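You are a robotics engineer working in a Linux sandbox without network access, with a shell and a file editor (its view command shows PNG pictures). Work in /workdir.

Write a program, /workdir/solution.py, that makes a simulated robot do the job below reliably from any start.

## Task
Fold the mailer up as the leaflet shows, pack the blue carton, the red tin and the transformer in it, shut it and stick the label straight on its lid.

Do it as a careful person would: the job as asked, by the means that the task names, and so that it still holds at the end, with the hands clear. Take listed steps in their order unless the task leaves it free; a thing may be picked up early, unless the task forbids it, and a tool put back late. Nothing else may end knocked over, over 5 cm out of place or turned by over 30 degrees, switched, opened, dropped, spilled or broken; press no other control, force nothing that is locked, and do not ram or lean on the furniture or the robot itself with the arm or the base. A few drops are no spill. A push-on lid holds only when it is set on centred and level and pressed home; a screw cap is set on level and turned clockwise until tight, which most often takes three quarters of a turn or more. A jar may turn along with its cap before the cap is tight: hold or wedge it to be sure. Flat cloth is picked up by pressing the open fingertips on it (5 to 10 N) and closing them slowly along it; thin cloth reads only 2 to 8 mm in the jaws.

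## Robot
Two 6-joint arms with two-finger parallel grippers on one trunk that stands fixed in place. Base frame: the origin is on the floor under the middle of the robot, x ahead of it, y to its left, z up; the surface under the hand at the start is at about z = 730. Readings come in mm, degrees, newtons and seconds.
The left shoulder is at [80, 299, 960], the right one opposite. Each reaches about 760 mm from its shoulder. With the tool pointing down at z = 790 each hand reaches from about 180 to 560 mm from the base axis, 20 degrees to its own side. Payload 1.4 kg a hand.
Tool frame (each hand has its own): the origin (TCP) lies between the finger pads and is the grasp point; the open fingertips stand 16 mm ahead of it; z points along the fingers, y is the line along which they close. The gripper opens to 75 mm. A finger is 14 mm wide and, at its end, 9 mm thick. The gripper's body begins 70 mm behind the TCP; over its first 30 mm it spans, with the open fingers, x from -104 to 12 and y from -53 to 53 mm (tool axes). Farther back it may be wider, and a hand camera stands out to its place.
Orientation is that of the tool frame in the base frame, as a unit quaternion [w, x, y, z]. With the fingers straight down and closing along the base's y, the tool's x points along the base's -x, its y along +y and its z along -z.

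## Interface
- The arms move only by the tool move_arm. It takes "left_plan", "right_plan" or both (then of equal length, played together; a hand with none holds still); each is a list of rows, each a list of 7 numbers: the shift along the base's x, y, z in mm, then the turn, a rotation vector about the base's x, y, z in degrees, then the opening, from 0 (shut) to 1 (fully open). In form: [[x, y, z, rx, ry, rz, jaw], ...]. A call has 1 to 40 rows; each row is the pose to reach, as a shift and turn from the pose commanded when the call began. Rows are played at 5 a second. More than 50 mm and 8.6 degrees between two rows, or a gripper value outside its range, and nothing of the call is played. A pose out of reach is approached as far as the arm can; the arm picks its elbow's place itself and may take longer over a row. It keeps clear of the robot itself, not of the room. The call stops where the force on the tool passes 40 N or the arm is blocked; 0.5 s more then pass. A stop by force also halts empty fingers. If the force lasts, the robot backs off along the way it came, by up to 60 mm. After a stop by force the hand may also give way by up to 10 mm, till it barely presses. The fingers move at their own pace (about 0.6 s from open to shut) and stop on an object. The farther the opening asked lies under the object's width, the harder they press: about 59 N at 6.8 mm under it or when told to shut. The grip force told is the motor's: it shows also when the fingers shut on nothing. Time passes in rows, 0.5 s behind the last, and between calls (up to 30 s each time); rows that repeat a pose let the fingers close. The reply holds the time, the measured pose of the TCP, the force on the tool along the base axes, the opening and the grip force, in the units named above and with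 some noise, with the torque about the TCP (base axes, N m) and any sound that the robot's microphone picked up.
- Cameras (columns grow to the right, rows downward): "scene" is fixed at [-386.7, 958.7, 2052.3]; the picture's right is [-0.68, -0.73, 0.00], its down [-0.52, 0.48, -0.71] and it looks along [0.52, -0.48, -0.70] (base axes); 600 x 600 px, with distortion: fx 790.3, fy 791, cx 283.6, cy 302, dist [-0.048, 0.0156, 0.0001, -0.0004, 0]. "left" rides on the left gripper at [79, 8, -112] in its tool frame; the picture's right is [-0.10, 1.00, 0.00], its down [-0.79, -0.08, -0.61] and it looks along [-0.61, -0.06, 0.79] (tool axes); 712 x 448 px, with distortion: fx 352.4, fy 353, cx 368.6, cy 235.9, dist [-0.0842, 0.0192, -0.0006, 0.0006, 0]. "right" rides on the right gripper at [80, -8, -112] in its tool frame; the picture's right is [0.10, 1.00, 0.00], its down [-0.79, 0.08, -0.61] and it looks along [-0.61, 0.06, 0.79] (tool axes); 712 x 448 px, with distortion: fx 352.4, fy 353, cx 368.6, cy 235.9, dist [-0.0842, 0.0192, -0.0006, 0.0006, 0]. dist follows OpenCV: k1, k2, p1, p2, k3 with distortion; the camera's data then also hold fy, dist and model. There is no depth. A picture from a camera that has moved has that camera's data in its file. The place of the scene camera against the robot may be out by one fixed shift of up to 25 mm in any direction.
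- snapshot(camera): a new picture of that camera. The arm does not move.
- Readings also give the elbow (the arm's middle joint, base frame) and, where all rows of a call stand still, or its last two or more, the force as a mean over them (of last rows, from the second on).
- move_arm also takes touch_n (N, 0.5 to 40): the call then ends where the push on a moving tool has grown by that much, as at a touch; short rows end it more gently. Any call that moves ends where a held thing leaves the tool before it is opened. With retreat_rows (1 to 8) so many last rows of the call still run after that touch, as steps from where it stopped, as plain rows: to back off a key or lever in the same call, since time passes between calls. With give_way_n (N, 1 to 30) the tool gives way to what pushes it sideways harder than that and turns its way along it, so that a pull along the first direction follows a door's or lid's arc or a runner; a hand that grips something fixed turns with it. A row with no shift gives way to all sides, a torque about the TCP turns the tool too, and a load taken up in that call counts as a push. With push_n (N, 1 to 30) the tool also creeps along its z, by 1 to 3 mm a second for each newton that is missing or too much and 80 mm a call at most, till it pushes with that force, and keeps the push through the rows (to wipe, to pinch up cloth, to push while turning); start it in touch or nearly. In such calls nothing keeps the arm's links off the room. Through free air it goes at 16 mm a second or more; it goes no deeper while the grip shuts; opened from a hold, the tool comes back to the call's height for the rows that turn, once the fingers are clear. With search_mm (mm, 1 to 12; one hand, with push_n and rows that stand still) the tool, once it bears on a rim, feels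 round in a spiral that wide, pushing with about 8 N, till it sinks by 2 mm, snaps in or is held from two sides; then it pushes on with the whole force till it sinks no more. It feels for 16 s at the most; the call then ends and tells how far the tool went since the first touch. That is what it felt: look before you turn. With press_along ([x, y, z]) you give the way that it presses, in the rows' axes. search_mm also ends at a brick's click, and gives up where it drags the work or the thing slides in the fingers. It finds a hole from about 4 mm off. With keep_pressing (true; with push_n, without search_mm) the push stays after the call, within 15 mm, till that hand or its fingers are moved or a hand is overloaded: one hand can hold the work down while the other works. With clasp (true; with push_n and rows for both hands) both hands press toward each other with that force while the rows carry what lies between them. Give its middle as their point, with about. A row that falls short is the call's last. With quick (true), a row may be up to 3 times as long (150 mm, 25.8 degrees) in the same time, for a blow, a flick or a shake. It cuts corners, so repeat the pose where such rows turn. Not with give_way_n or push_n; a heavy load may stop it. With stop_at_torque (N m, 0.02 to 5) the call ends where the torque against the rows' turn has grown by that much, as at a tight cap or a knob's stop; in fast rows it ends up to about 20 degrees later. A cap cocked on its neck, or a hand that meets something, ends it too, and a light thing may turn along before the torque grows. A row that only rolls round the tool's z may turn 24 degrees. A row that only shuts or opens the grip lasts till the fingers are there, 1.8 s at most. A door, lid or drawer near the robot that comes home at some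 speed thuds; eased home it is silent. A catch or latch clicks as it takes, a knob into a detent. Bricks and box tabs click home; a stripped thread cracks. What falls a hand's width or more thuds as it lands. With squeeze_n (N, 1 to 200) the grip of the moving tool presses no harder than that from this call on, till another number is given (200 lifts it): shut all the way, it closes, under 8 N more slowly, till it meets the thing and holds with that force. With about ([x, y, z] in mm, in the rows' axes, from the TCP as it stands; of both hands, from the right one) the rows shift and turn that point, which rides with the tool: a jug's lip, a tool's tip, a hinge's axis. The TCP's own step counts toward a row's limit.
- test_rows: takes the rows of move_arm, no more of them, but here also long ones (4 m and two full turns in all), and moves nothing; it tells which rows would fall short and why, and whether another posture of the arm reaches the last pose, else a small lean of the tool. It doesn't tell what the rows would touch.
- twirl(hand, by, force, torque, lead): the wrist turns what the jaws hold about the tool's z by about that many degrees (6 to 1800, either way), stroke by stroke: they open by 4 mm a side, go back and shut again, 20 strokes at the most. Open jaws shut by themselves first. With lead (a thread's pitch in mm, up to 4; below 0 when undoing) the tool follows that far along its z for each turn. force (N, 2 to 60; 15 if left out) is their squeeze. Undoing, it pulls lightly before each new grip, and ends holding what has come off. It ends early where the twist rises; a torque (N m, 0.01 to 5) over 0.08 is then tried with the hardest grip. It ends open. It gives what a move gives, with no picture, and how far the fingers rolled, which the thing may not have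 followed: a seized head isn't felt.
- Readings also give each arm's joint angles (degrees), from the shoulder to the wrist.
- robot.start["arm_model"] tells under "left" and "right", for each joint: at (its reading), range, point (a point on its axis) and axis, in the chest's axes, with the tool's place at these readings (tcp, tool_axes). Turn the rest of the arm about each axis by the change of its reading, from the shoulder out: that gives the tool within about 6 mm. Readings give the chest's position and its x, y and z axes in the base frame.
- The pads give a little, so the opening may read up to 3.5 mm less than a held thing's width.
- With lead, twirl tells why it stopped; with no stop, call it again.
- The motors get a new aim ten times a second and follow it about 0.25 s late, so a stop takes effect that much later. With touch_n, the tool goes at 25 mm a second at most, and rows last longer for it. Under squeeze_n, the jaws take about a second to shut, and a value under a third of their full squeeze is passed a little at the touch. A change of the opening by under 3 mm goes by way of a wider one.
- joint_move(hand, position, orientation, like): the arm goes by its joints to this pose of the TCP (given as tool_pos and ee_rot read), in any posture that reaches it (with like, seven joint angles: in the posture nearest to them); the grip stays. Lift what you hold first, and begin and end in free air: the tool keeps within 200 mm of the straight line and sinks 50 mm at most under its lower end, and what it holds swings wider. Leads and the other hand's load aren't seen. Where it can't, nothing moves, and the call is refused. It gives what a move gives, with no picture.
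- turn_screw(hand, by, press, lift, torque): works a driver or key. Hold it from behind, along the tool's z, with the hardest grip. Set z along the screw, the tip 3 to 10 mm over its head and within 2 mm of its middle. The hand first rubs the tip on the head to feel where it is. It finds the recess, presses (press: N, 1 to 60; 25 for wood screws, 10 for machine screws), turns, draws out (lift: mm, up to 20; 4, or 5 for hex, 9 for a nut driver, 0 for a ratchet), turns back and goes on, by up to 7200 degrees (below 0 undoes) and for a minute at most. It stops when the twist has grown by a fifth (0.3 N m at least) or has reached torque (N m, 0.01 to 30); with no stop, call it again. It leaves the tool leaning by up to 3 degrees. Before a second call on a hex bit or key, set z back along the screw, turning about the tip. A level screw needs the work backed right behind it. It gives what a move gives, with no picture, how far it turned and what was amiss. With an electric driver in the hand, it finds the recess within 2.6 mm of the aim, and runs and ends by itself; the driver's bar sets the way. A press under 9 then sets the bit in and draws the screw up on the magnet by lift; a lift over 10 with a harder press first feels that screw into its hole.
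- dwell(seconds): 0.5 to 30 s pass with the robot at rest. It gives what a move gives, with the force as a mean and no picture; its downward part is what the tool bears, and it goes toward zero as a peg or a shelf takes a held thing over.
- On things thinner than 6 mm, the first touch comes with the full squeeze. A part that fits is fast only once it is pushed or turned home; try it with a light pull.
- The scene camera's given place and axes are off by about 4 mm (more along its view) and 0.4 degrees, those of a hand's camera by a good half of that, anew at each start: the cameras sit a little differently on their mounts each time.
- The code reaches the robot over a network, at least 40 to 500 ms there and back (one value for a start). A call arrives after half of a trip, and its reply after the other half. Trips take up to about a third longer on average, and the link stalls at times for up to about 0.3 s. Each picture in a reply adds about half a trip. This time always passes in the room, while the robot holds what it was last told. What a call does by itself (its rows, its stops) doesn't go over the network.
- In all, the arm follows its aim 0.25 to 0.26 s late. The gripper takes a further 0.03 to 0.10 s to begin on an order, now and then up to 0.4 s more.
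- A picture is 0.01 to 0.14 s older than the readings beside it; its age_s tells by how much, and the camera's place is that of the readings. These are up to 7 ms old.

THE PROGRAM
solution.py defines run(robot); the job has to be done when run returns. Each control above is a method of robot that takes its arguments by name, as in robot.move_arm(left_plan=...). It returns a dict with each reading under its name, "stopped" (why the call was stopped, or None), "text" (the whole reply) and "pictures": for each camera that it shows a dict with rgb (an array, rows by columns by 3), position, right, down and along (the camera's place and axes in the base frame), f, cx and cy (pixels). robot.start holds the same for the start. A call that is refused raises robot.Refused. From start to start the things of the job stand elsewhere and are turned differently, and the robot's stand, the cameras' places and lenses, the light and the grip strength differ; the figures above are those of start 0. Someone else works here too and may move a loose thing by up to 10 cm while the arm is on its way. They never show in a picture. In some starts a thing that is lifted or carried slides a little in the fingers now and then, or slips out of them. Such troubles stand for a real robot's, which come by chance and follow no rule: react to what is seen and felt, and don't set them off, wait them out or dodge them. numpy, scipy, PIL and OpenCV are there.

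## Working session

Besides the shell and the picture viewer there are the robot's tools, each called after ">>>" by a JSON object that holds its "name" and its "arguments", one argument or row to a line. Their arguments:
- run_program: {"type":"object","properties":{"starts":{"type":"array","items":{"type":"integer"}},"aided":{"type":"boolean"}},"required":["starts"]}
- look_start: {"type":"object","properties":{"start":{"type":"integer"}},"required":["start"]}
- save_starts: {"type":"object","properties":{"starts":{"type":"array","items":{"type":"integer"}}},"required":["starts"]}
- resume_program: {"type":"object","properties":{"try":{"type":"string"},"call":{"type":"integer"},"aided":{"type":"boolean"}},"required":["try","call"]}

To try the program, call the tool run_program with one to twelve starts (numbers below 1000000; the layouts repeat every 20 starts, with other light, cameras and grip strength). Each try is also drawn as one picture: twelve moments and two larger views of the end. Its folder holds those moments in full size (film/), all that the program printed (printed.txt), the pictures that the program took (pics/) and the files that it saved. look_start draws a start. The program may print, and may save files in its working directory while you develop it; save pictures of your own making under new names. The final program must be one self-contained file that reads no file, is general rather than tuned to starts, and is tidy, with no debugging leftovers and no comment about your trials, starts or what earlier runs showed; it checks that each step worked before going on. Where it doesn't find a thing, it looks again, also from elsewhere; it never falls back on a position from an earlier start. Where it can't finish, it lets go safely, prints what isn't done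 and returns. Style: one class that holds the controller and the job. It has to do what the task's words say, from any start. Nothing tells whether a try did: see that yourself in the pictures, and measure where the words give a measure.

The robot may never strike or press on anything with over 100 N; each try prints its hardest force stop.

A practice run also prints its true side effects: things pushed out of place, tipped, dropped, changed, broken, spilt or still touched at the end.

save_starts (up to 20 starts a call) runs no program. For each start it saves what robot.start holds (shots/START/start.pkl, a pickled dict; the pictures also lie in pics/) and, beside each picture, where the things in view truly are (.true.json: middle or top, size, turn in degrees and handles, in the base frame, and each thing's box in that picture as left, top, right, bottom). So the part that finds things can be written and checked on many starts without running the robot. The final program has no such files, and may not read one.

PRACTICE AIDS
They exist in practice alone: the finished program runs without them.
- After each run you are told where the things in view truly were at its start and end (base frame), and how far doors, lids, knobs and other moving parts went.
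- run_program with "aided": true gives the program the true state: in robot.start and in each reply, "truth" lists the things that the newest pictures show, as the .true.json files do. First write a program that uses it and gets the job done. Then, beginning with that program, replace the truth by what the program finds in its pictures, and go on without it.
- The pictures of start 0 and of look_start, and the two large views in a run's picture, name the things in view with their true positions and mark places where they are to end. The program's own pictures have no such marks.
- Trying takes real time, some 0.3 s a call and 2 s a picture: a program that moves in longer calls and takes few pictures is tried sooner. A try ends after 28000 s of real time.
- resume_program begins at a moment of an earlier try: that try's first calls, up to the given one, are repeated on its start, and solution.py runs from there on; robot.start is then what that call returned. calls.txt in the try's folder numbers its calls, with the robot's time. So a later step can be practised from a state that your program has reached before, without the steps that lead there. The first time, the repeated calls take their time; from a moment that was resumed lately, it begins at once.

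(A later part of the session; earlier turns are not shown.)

```bash
cd /workdir; ls; ls dev; cat dev/core.py
```

```text
__pycache__
dev
pics
runs
shots
solution.py
start0
__pycache__
base.py
build.sh
core.py
devkit.py
e1.py
e10.py
e11.py
e12.py
e13.py
e14.py
e15.py
e16.py
e17.py
e18.py
e19.py
e2.py
e20.py
e21.py
e22.py
e23.py
e3.py
e4.py
e5.py
e6.py
e7.py
e8.py
e9.py
geo.py
kin.py
last.sh
mont.py
off.py
offl.py
p1.py
p10.py
p11.py
p12.py
p13.py
p14.py
p2.py
p3.py
p4.py
p5.py
p6.py
p7.py
p8.py
p9.py
pics.sh
plan.py
tri.py
vis.py
"""Folds a roll-end mailer, packs three goods in it, shuts it and labels it."""
import re
from collections import namedtuple

import cv2
import numpy as np
from scipy.optimize import least_squares
from scipy.spatial.transform import Rotation

HANDS = ("left", "right")
SIDE = {"left": 1, "right": -1}
JOINTS = [0, 1, 3, 4, 5, 6]
DOWN = np.diag([-1.0, 1.0, -1.0])
TIP = 16.0
STIFFNESS = np.array([290, 300, 320, 16, 15.5, 9])
Waypoint = namedtuple("Waypoint", "pos rot jaw push", defaults=[np.zeros(3)])
FINGERTIPS = np.array([[5.3, -39.5, 15.2], [5.3, 39.5, 15.2]])
BOARD_Z = 741.0
CARD = 2.6
HALF_BLANK = [
    (-107, 0), (-108.5, 5.3), (-112.3, 9.1), (-117.5, 10.5), (-117.5, 90), (-115.5, 90),
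    (-113.5, 120), (-99.5, 146), (-66, 146), (-62, 142), (-60.5, 142), (-60.5, 151.5),
    (-56.7, 151.5), (-53.7, 215.6), (-42, 215.6), (-41, 218.3), (-21, 218.3), (-20, 215.6),
    (20, 215.6), (21, 218.3), (41, 218.3), (42, 215.6), (53.7, 215.6), (56.7, 151.5),
    (60.5, 151.5), (60.5, 142), (62, 142), (66, 146), (99.5, 146), (113.5, 120), (115.5, 90),
    (117.5, 90), (119, 82), (122, 94), (128.2, 103.9), (137.3, 112.6), (151.3, 122.6),
    (168, 131.8), (208.1, 131.8), (226.2, 82), (232, 82), (232, 78), (265, 78), (274, 75),
    (281, 69), (284, 60), (284, 0)]


class Packer:
    class Failed(Exception):
        """A step of the job could not be done."""

    def __init__(self, robot):
        self.robot = robot
        self.state = robot.start
        self.chest = np.array(robot.start["chest position"], float)
        self.model = {h: self.read_model(robot.start["arm_model"][h]) for h in HANDS}
        self.error = {h: np.zeros(21) for h in HANDS}
        self.command = {h: self.read_pose(h) for h in HANDS}
        self.jaw = {h: 1.0 for h in HANDS}
        self.goal = dict.fromkeys(HANDS)
        self.views = []
        self.box = None

    # ---- geometry

    @staticmethod
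    def turn(x=0.0, y=0.0, z=0.0):
        return Rotation.from_rotvec([x, y, z], degrees=True).as_matrix()

    @staticmethod
    def turn_between(a, b):
        """The rotation vector, in degrees, that takes orientation a to b."""
        return Rotation.from_matrix(b @ a.T).as_rotvec(degrees=True)

    @staticmethod
    def about(axis, angle):
        x, y, z = axis
        k = np.array([[0, -z, y], [z, 0, -x], [-y, x, 0]])
        return np.eye(3) + np.sin(angle) * k + (1 - np.cos(angle)) * k @ k

    @staticmethod
    def unit(v):
        v = np.asarray(v, float)
        return v / (np.linalg.norm(v, axis=-1, keepdims=True) + 1e-12)

    # ---- the arms' kinematics

    def read_model(self, m):
        return dict(
            at=np.radians(m["at"])[JOINTS], range=np.radians(m["range"])[JOINTS],
            point=np.array(m["point"])[JOINTS] + self.chest,
            axis=self.unit(np.array(m["axis"])[JOINTS]), tcp=np.array(m["tcp"]) + self.chest,
            axes=Rotation.from_matrix(np.array(m["tool_axes"]).T).as_matrix())

    def read_pose(self, hand):
        w, x, y, z = self.state[hand + "_ee_rot"]
        return (np.array(self.state[hand + "_tool_pos"], float),
                Rotation.from_quat([x, y, z, w]).as_matrix())

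    def chain(self, hand, q):
        """The tool's pose and each joint's point and axis at these angles."""
        m = self.model[hand]
        rot, shift, points, axes = np.eye(3), np.zeros(3), [], []
        for point, axis, angle in zip(m["point"], m["axis"], q - m["at"]):
            point, axis = rot @ point + shift, rot @ axis
            step = self.about(axis, angle)
            rot, shift = step @ rot, step @ (shift - point) + point
            points.append(point)
            axes.append(axis)
        return rot @ m["tcp"] + shift, rot @ m["axes"], np.array(points), np.array(axes)

    def solve(self, hand, pos, rot, q):
        """Joint angles for a pose, searched from q, and what is left of the error."""
        limits = self.model[hand]["range"]
        for _ in range(60):
            p, r, points, axes = self.chain(hand, q)
            miss = np.r_[pos - p, np.radians(self.turn_between(r, rot)) * 200]
            if np.linalg.norm(miss) < 0.03:
                break
            jac = np.vstack([np.cross(axes, p - points).T, 200 * axes.T])
            step = np.linalg.solve(jac.T @ jac + 25 * np.eye(6), jac.T @ miss)
            q = np.clip(q + step * min(1, 0.3 / np.abs(step).max()), limits[:, 0], limits[:, 1])
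        return q, np.linalg.norm(miss)

    def joints(self, hand):
        q = np.radians(self.state[hand + "_joint angles"])[JOINTS]
        return self.solve(hand, *self.read_pose(hand), q)[0]

    def true_pose(self, hand, q, error=None):
        """Where the tool really is at these joint readings."""
        error = self.error[hand] if error is None else error
        pos, rot = self.chain(hand, q + np.radians(error[:6]))[:2]
        base, lean = self.model[hand]["point"][0], self.turn(*error[9:12])
        return lean @ (pos + rot @ error[18:21] - base) + base + error[6:9], lean @ rot

    def true_joints(self, hand, pos, rot, q):
        """The joint readings at which the tool really has this pose, and the miss."""
        error = self.error[hand]
        base, lean = self.model[hand]["point"][0], self.turn(*error[9:12])
        offset = np.radians(error[:6])
        pos = lean.T @ (pos - rot @ error[18:21] - base - error[6:9]) + base
        q, miss = self.solve(hand, pos, lean.T @ rot, q + offset)
        return q - offset, miss

    def pose(self, hand):
        return self.true_pose(hand, self.joints(hand))

    def aim(self, hand):
        """The true pose that the hand is now commanded to."""
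        return self.true_pose(hand, self.solve(hand, *self.command[hand], self.joints(hand))[0])

    def tip(self, hand):
        pos, rot = self.pose(hand)
        return pos + TIP * rot[:, 2]

    def reaches(self, hand, pos, rot, margin=4.0):
        q, miss = self.true_joints(hand, pos, rot, self.model[hand]["at"])
        limits = self.model[hand]["range"]
        room = np.degrees(np.minimum(q - limits[:, 0], limits[:, 1] - q))
        return miss < 0.5 and room.min() > margin and q[2] > np.radians(25)

    # ---- motion

    def move(self, left=None, right=None, step=35.0, hold=0, **options):
        """Takes one hand or both through lists of waypoints; tells whether they got to the end."""
        paths = {h: p for h, p in zip(HANDS, (left, right)) if p}
        last = {h: self.goal[h] or Waypoint(*self.aim(h), self.jaw[h]) for h in paths}
        joints = {h: self.joints(h) for h in paths}
        rows = []
        for k in range(max(map(len, paths.values()))):
            goal = {h: Waypoint(*p[min(k, len(p) - 1)]) for h, p in paths.items()}
            swings = {h: self.swing(h, last[h], goal[h], joints[h]) for h in paths}
            count = int(np.ceil(max(max(
                np.linalg.norm(goal[h].pos - last[h].pos) / step, swings[h][0] / 7,
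                np.linalg.norm(np.subtract(goal[h].push, last[h].push)) / 4, 0.5) for h in paths)))
            for share in np.arange(1, count + 1) / count:
                row = {}
                for h in paths:
                    pos = last[h].pos + share * (goal[h].pos - last[h].pos)
                    push = last[h].push + share * np.subtract(goal[h].push, last[h].push)
                    joints[h], miss = self.true_joints(h, pos, swings[h][1](share), joints[h])
                    if miss > 15:
                        raise self.Failed(f"the {h} hand cannot reach {np.round(pos)}")
                    row[h] = (*self.chain(h, self.braced(h, joints[h], push))[:2], goal[h].jaw)
                rows.append(row)
            last = goal
        rows += rows[-1:] * hold
        self.goal.update(last)
        while rows:
            if not self.play(rows[:40], **options):
                self.goal = dict.fromkeys(HANDS)
                return False
            rows = rows[40:]
        return True

    def swing(self, hand, start, goal, q):
        """How far the tool turns between two waypoints, and its orientation on the way.

        A wide turn follows the joints, so that the wrist takes the way round that it can."""
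        turn = self.turn_between(start.rot, goal.rot)
        if np.linalg.norm(turn) < 60:
            return np.linalg.norm(turn), lambda share: self.turn(*(share * turn)) @ start.rot
        end = self.true_joints(hand, goal.pos, goal.rot, self.model[hand]["at"])[0]

        def between(share):
            return self.true_pose(hand, q + share * (end - q))[1] if share < 1 else goal.rot

        return 10 * max(np.linalg.norm(self.turn_between(between(k / 10), between((k + 1) / 10)))
                        for k in range(10)), between

    def braced(self, hand, q, push):
        """The joint command under which the soft joints stay at q while the fingertips push."""
        pos, rot, points, axes = self.chain(hand, q)
        return q + np.cross(axes, pos + TIP * rot[:, 2] - points) @ push / 1000 / STIFFNESS

    def play(self, rows, **options):
        """Plays rows of commanded poses, and goes on where card leaving the jaws has cut the call short."""
        for _ in range(4):
            plans = {}
            for h in rows[0]:
                pos, rot = self.command[h]
                plans[h + "_plan"] = [
                    [float(v) for v in (*(row[h][0] - pos), *self.turn_between(rot, row[h][1]), row[h][2])]
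                    for row in rows]
            self.state = self.robot.move_arm(**plans, **options)
            if not self.state["stopped"] and "out of reach" not in self.state["text"]:
                for h, (pos, rot, jaw) in rows[-1].items():
                    self.command[h], self.jaw[h] = (pos, rot), jaw
                return True
            named = re.search(r"in row (\d+)", self.state["text"])
            rest = rows[int(named.group(1)) - 1:] if named else rows[-1:]
            rest = [{**{h: (*self.command[h], self.jaw[h]) for h in HANDS}, **row} for row in rest]
            for h in HANDS:
                self.command[h], self.jaw[h] = self.read_pose(h), rest[0][h][2]
            if "left the tool" not in str(self.state["stopped"]):
                break
            rows = [{h: self.part_way(self.command[h], rest[0][h], k / 3) for h in HANDS} for k in (1, 2)] + rest
            if len(rows) > 40:
                return self.play(rows[:20], **options) and self.play(rows[20:], **options)
        return False

    def part_way(self, start, end, share):
        turn = self.turn(*(share * self.turn_between(start[1], end[1])))
        return start[0] + share * (end[0] - start[0]), turn @ start[1], end[2]

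    def at(self, tip, rot, jaw=0.0):
        """The waypoint that puts the fingertips at this place."""
        return np.asarray(tip, float) - TIP * rot[:, 2], rot, jaw

    def settle(self, hand, goal, tolerance=0.6, tries=3):
        """Goes to a waypoint in free air and takes out what the soft joints leave of the way."""
        pos, rot, jaw = goal[:3]
        self.move(**{hand: [goal]}, hold=1)
        for _ in range(tries):
            now, aim = self.pose(hand), self.aim(hand)
            if np.linalg.norm(pos - now[0]) < tolerance:
                break
            self.move(**{hand: [(aim[0] + 0.8 * (pos - now[0]), aim[1], jaw)]}, hold=1)

    def park_pose(self, hand):
        return np.array([270.0, SIDE[hand] * 340 + 50, 1000.0]), DOWN, self.jaw[hand]

    # ---- cameras

    def look(self, camera):
        return self.view(camera, self.robot.snapshot(camera=camera)["pictures"][camera])

    def view(self, camera, picture):
        """A picture with its lens, its corrected pose and its colour measures."""
        rgb = picture["rgb"].astype(np.float32)
        axes = np.array([picture["right"], picture["down"], picture["along"]]).T
        view = dict(
            camera=camera, rgb=rgb, dist=np.array(picture["dist"], float),
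            focal=np.array([picture["f"], picture.get("fy", picture["f"])]),
            centre=np.array([picture["cx"], picture["cy"]]),
            pos=np.array(picture["position"], float), rot=Rotation.from_matrix(axes).as_matrix(),
            redness=np.log((rgb[..., 0] + 8) / (rgb[..., 1] + 8)),
            warmth=rgb[..., 0] - 0.5 * (rgb[..., 1] + rgb[..., 2]))
        if camera in HANDS:
            pos, rot = self.read_pose(camera)
            view["q"] = self.joints(camera)
            pos, rot = self.chain(camera, view["q"])[:2]
            view["mount"] = rot.T @ (view["pos"] - pos), rot.T @ view["rot"]
            view["pos"], view["rot"] = self.camera_pose(view)
        return view

    def camera_pose(self, view, error=None):
        error = self.error[view["camera"]] if error is None else error
        pos, rot = self.true_pose(view["camera"], view["q"], error)
        offset, axes = view["mount"]
        return pos + rot @ (offset + error[12:15]), rot @ self.turn(*error[15:18]) @ axes

    @staticmethod
    def project(view, points, pose=None):
        pos, rot = pose or (view["pos"], view["rot"])
        c = (np.asarray(points, float) - pos) @ rot
        x, y = (c[..., i] / np.maximum(c[..., 2], 1e-3) for i in (0, 1))
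        k1, k2, p1, p2, k3 = view["dist"]
        r2 = np.minimum(x * x + y * y, 3.0)
        gain = 1 + r2 * (k1 + r2 * (k2 + r2 * k3))
        u = x * gain + 2 * p1 * x * y + p2 * (r2 + 2 * x * x)
        v = y * gain + p1 * (r2 + 2 * y * y) + 2 * p2 * x * y
        return np.stack([u, v], -1) * view["focal"] + view["centre"]

    @staticmethod
    def sample(image, pixels):
        pixels = np.clip(pixels, -99, 9999).astype(np.float32)
        return cv2.remap(image, pixels[..., 0], pixels[..., 1], cv2.INTER_LINEAR)

    def plan_view(self, view, image, xs, ys, z):
        """The picture as seen from above, on a grid in the level plane at height z."""
        x, y = np.meshgrid(xs, ys, indexing="ij")
        return self.sample(image, self.project(view, np.stack([x, y, np.full(x.shape, z)], -1)))

    # ---- the flat blank as a calibration target

    @staticmethod
    def blank_outline():
        half = np.array(HALF_BLANK, float)
        return np.vstack([half, half[-2:0:-1] * [1, -1]])

    def placed(self, points, box=None):
        """Points of the mailer's own frame in the room."""
        x, y, yaw = self.box if box is None else box
        return np.asarray(points, float) @ self.turn(z=yaw).T + [x, y, BOARD_Z]

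    def blank_marks(self):
        """Points along the blank's outline and the outward direction at each."""
        outline = np.c_[self.blank_outline(), np.full(len(self.blank_outline()), CARD)]
        points, normals = [], []
        for a, b in zip(outline, np.roll(outline, -1, 0)):
            length, along = np.linalg.norm(b - a), self.unit(b - a)
            count = int((length - 3) / 5) if length > 9 else 0
            for s in 1.5 + (np.arange(count) + 0.5) / max(count, 1) * (length - 3):
                points.append(a + s * along)
                normals.append([-along[1], along[0], 0])
        return np.array(points), np.array(normals)

    def spot_blank(self, views):
        """A rough place of the flat blank: the best match of its shape, card inside, mat around."""
        cell = 4.0
        xs, ys = np.arange(0, 950, cell), np.arange(-350, 600, cell)
        evidence = sum(np.clip(self.plan_view(v, v["redness"], xs, ys, BOARD_Z + CARD) / 0.2, -1, 1)
                       for v in views)
        best = (-np.inf, None)
        for yaw in range(-30, 31, 3):
            corners = self.blank_outline() @ self.turn(z=yaw)[:2, :2].T / cell + [45, 70]
            shape = np.zeros((130, 140), np.uint8)
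            cv2.fillPoly(shape, [np.round(corners[:, ::-1]).astype(np.int32)], 1)
            kernel = np.ones((11, 11), np.uint8)
            rim, ring = shape - cv2.erode(shape, kernel), cv2.dilate(shape, kernel) - shape
            pattern = rim / rim.sum() - ring / ring.sum()
            score = cv2.matchTemplate(evidence, pattern.astype(np.float32), cv2.TM_CCORR)
            i, j = np.unravel_index(score.argmax(), score.shape)
            best = max(best, (score[i, j], (xs[i + 45], ys[j + 70], float(yaw))))
        return np.array(best[1]), best[0]

    def card_edges(self, view, points, normals, pose, reach):
        """Where card meets mat near these model points: pixels, their normals, and which count."""
        pixels = self.project(view, points, pose)
        along = self.unit(self.project(view, points + np.cross(normals, [0, 0, 0.5]), pose) - pixels)
        across = along[:, ::-1] * [1, -1]
        across *= np.sign(np.sum(across * (self.project(view, points + normals / 2, pose) - pixels), 1))[:, None]
        steps = np.arange(-reach - 6, reach + 6.01, 0.5)
        grid = pixels[:, None] + steps[None, :, None] * across[:, None]
        red, warm = (sum(self.sample(view[key], grid + k * along[:, None]) for k in (-1, 0, 1)) / 3
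                     for key in ("redness", "warmth"))
        i = np.arange(12, len(steps) - 12)
        drop = warm[:, i - 2] - warm[:, i + 2]
        score = drop * ((red[:, i - 6] > 0.12) & (np.minimum(red[:, i + 8], red[:, i + 12]) < -0.08))
        rows, peak = np.arange(len(points)), np.clip(score.argmax(1), 1, len(i) - 2)
        before, top, after = (drop[rows, peak + k] for k in (-1, 0, 1))
        shift = steps[i][peak] + np.clip((before - after) / np.minimum(before - 2 * top + after, -1e-6), -2, 2) / 4
        size = np.array(view["redness"].shape[::-1])
        ahead = self.unit(points - pose[0]) @ pose[1][:, 2] > 0.5
        good = (score[rows, peak] > 6) & ahead & np.all((pixels > 8) & (pixels < size - 8), axis=1)
        return pixels + shift[:, None] * across, across, good

    def match_blank(self, view, box):
        """Adds the blank's edges to a view; tells whether enough of them agree."""
        marks, normals = self.blank_marks()
        points, normals = self.placed(marks, box), normals @ self.turn(z=box[2]).T
        pos, rot = view["pos"], view["rot"]
        for reach in (30, 20, 12, 6, 3):
            found, across, good = self.card_edges(view, points, normals, (pos, rot), reach)
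            if good.sum() < 40:
                return False

            def misfit(x):
                pixels = self.project(view, points[good], (pos + x[:3], self.turn(*x[3:]) @ rot))
                pull = x * np.repeat([1, 3], 3) * (0.01 if reach < 10 else 0.1)
                return np.r_[np.sum((pixels - found[good]) * across[good], 1), pull]

            fit = least_squares(misfit, np.zeros(6), loss="cauchy", f_scale=max(0.5, reach / 5))
            pos, rot = pos + fit.x[:3], self.turn(*fit.x[3:]) @ rot
        close = np.abs(fit.fun[:-6]) < 1.2
        view["edges"] = marks[good][close], found[good][close], across[good][close]
        return close.sum() >= 50 and close.mean() > 0.8

    def fingertips(self, views):
        """The two open fingertips in a hand's pictures, where they stand still against card and mat."""
        colour = np.mean([np.linalg.norm(v["rgb"] - v["rgb"].mean(2, keepdims=True), axis=2)
                          + 0.3 * v["rgb"].mean(2) for v in views], 0).astype(np.float32)
        found = []
        for near in self.project(views[0], FINGERTIPS, views[0]["mount"]):
            u, v = np.meshgrid(near[0] + np.arange(-28, 28, 0.25), near[1] + np.arange(-22, 40, 0.25))
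            patch = self.sample(colour, np.stack([u, v], -1))
            finger, beyond = np.percentile(patch[-40:], 15), np.median(patch[:24])
            _, labels, stats, _ = cv2.connectedComponentsWithStats((patch < (finger + beyond) / 2).astype(np.uint8))
            if len(stats) < 2 or beyond < 1.5 * finger:
                return None
            mask = labels == 1 + stats[1:, cv2.CC_STAT_AREA].argmax()
            end = mask & (v < v[mask].min() + 4)
            found.append([u[end].mean(), v[end].mean()])
        return np.array(found)

    def fit_arms(self):
        """Fits both arms' errors and the blank's place to all matched views."""
        spread = np.repeat([0.4, 3, 8, 0.3, 1.5, 0.25, 3], 3)
        prior = np.r_[spread, spread, 100, 100, 30]
        start = np.r_[self.error["left"], self.error["right"], self.box]
        centre = np.r_[np.zeros(42), self.box]
        own = {h: [v for v in self.views if v["camera"] == h] for h in HANDS}
        tips = {h: self.fingertips(own[h]) if len(own[h]) > 3 else None for h in HANDS}

        def errors(x):
            return {"left": x[:21], "right": x[21:42]}

        def of_views(x):
            for view in self.views:
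                marks, found, across = view["edges"]
                pose = self.camera_pose(view, errors(x)[view["camera"]])
                pixels = self.project(view, self.placed(marks, x[42:]), pose)
                yield np.sum((pixels - found) * across, 1) / np.sqrt(len(marks))

        def of_tips(x):
            for hand, error in errors(x).items():
                if tips[hand] is not None:
                    offset, axes = own[hand][0]["mount"]
                    mount = offset + error[12:15], self.turn(*error[15:18]) @ axes
                    yield 0.7 * (self.project(own[hand][0], FINGERTIPS, mount) - tips[hand]).ravel()

        fit = least_squares(lambda x: np.concatenate([*of_views(x), *of_tips(x), 0.25 * (x - centre) / prior]),
                            start, x_scale=prior, max_nfev=12)
        self.error, self.box = errors(fit.x), fit.x[42:]
        self.goal = dict.fromkeys(HANDS)
        return np.array([np.linalg.norm(r) for r in of_views(fit.x)])

    def gaze(self, target, rot, distance):
        """The waypoint from which a hand's camera sees the target just beyond the fingertips."""
        return target - rot @ (np.array([79, 0, -112]) + distance * np.array([-0.42, 0, 0.91])), rot, 1.0

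    def calibrate(self):
        views = [self.view(c, p) for c, p in self.robot.start["pictures"].items()]
        self.box, _ = self.spot_blank(views)
        self.move(**{h: [self.park_pose(h)] for h in HANDS})
        for hand in HANDS:
            s = SIDE[hand]
            for yaw, pitch, roll, ahead, distance in (
                    (0, 10, 0, 10, 320), (-40, 5, 0, 20, 290), (-80, -15, 0, 20, 260), (-50, -30, -20, 60, 240),
                    (0, -20, -25, 90, 240), (35, 0, -30, 30, 260), (0, 15, 10, 0, 230), (-30, 0, 25, 20, 250),
                    (0, -30, 0, 130, 230)):
                for back in (0, 20, 40, 60, 80):
                    rot = self.turn(z=s * yaw) @ self.turn(y=pitch) @ self.turn(x=s * roll) @ DOWN
                    goal = self.gaze(self.placed([ahead - back, s * (20 + back), 0]), rot, distance)
                    if self.reaches(hand, *goal[:2]):
                        break
                else:
                    continue
                self.move(**{hand: [goal]}, hold=1)
                view = self.look(hand)
                if self.match_blank(view, self.box):
                    self.views.append(view)
                    if sum(v["camera"] == hand for v in self.views) in (1, 3):
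                        self.fit_arms()
            self.move(**{hand: [self.park_pose(hand)]})
        return self.fit_arms()
```

```bash
cd /workdir; cat dev/build.sh dev/last.sh dev/pics.sh
```

```text
#!/bin/bash
cd /workdir; cat dev/core.py dev/devkit.py $1 > solution.py; python3 -m py_compile solution.py
#!/bin/bash
cd /workdir; n=$(ls runs | tail -1 | cut -d_ -f1); for d in runs/${n}_*; do echo "== $d"; cut -c1-${1:-220} $d/log.txt; done
#!/bin/bash
# montage of the last k pictures of the last run
cd /workdir; d=runs/$(ls runs | tail -1); python3 dev/mont.py pics/m.png ${2:-2} ${3:-0.8} $(ls $d/pics/*.png | tail -${1:-4})
```

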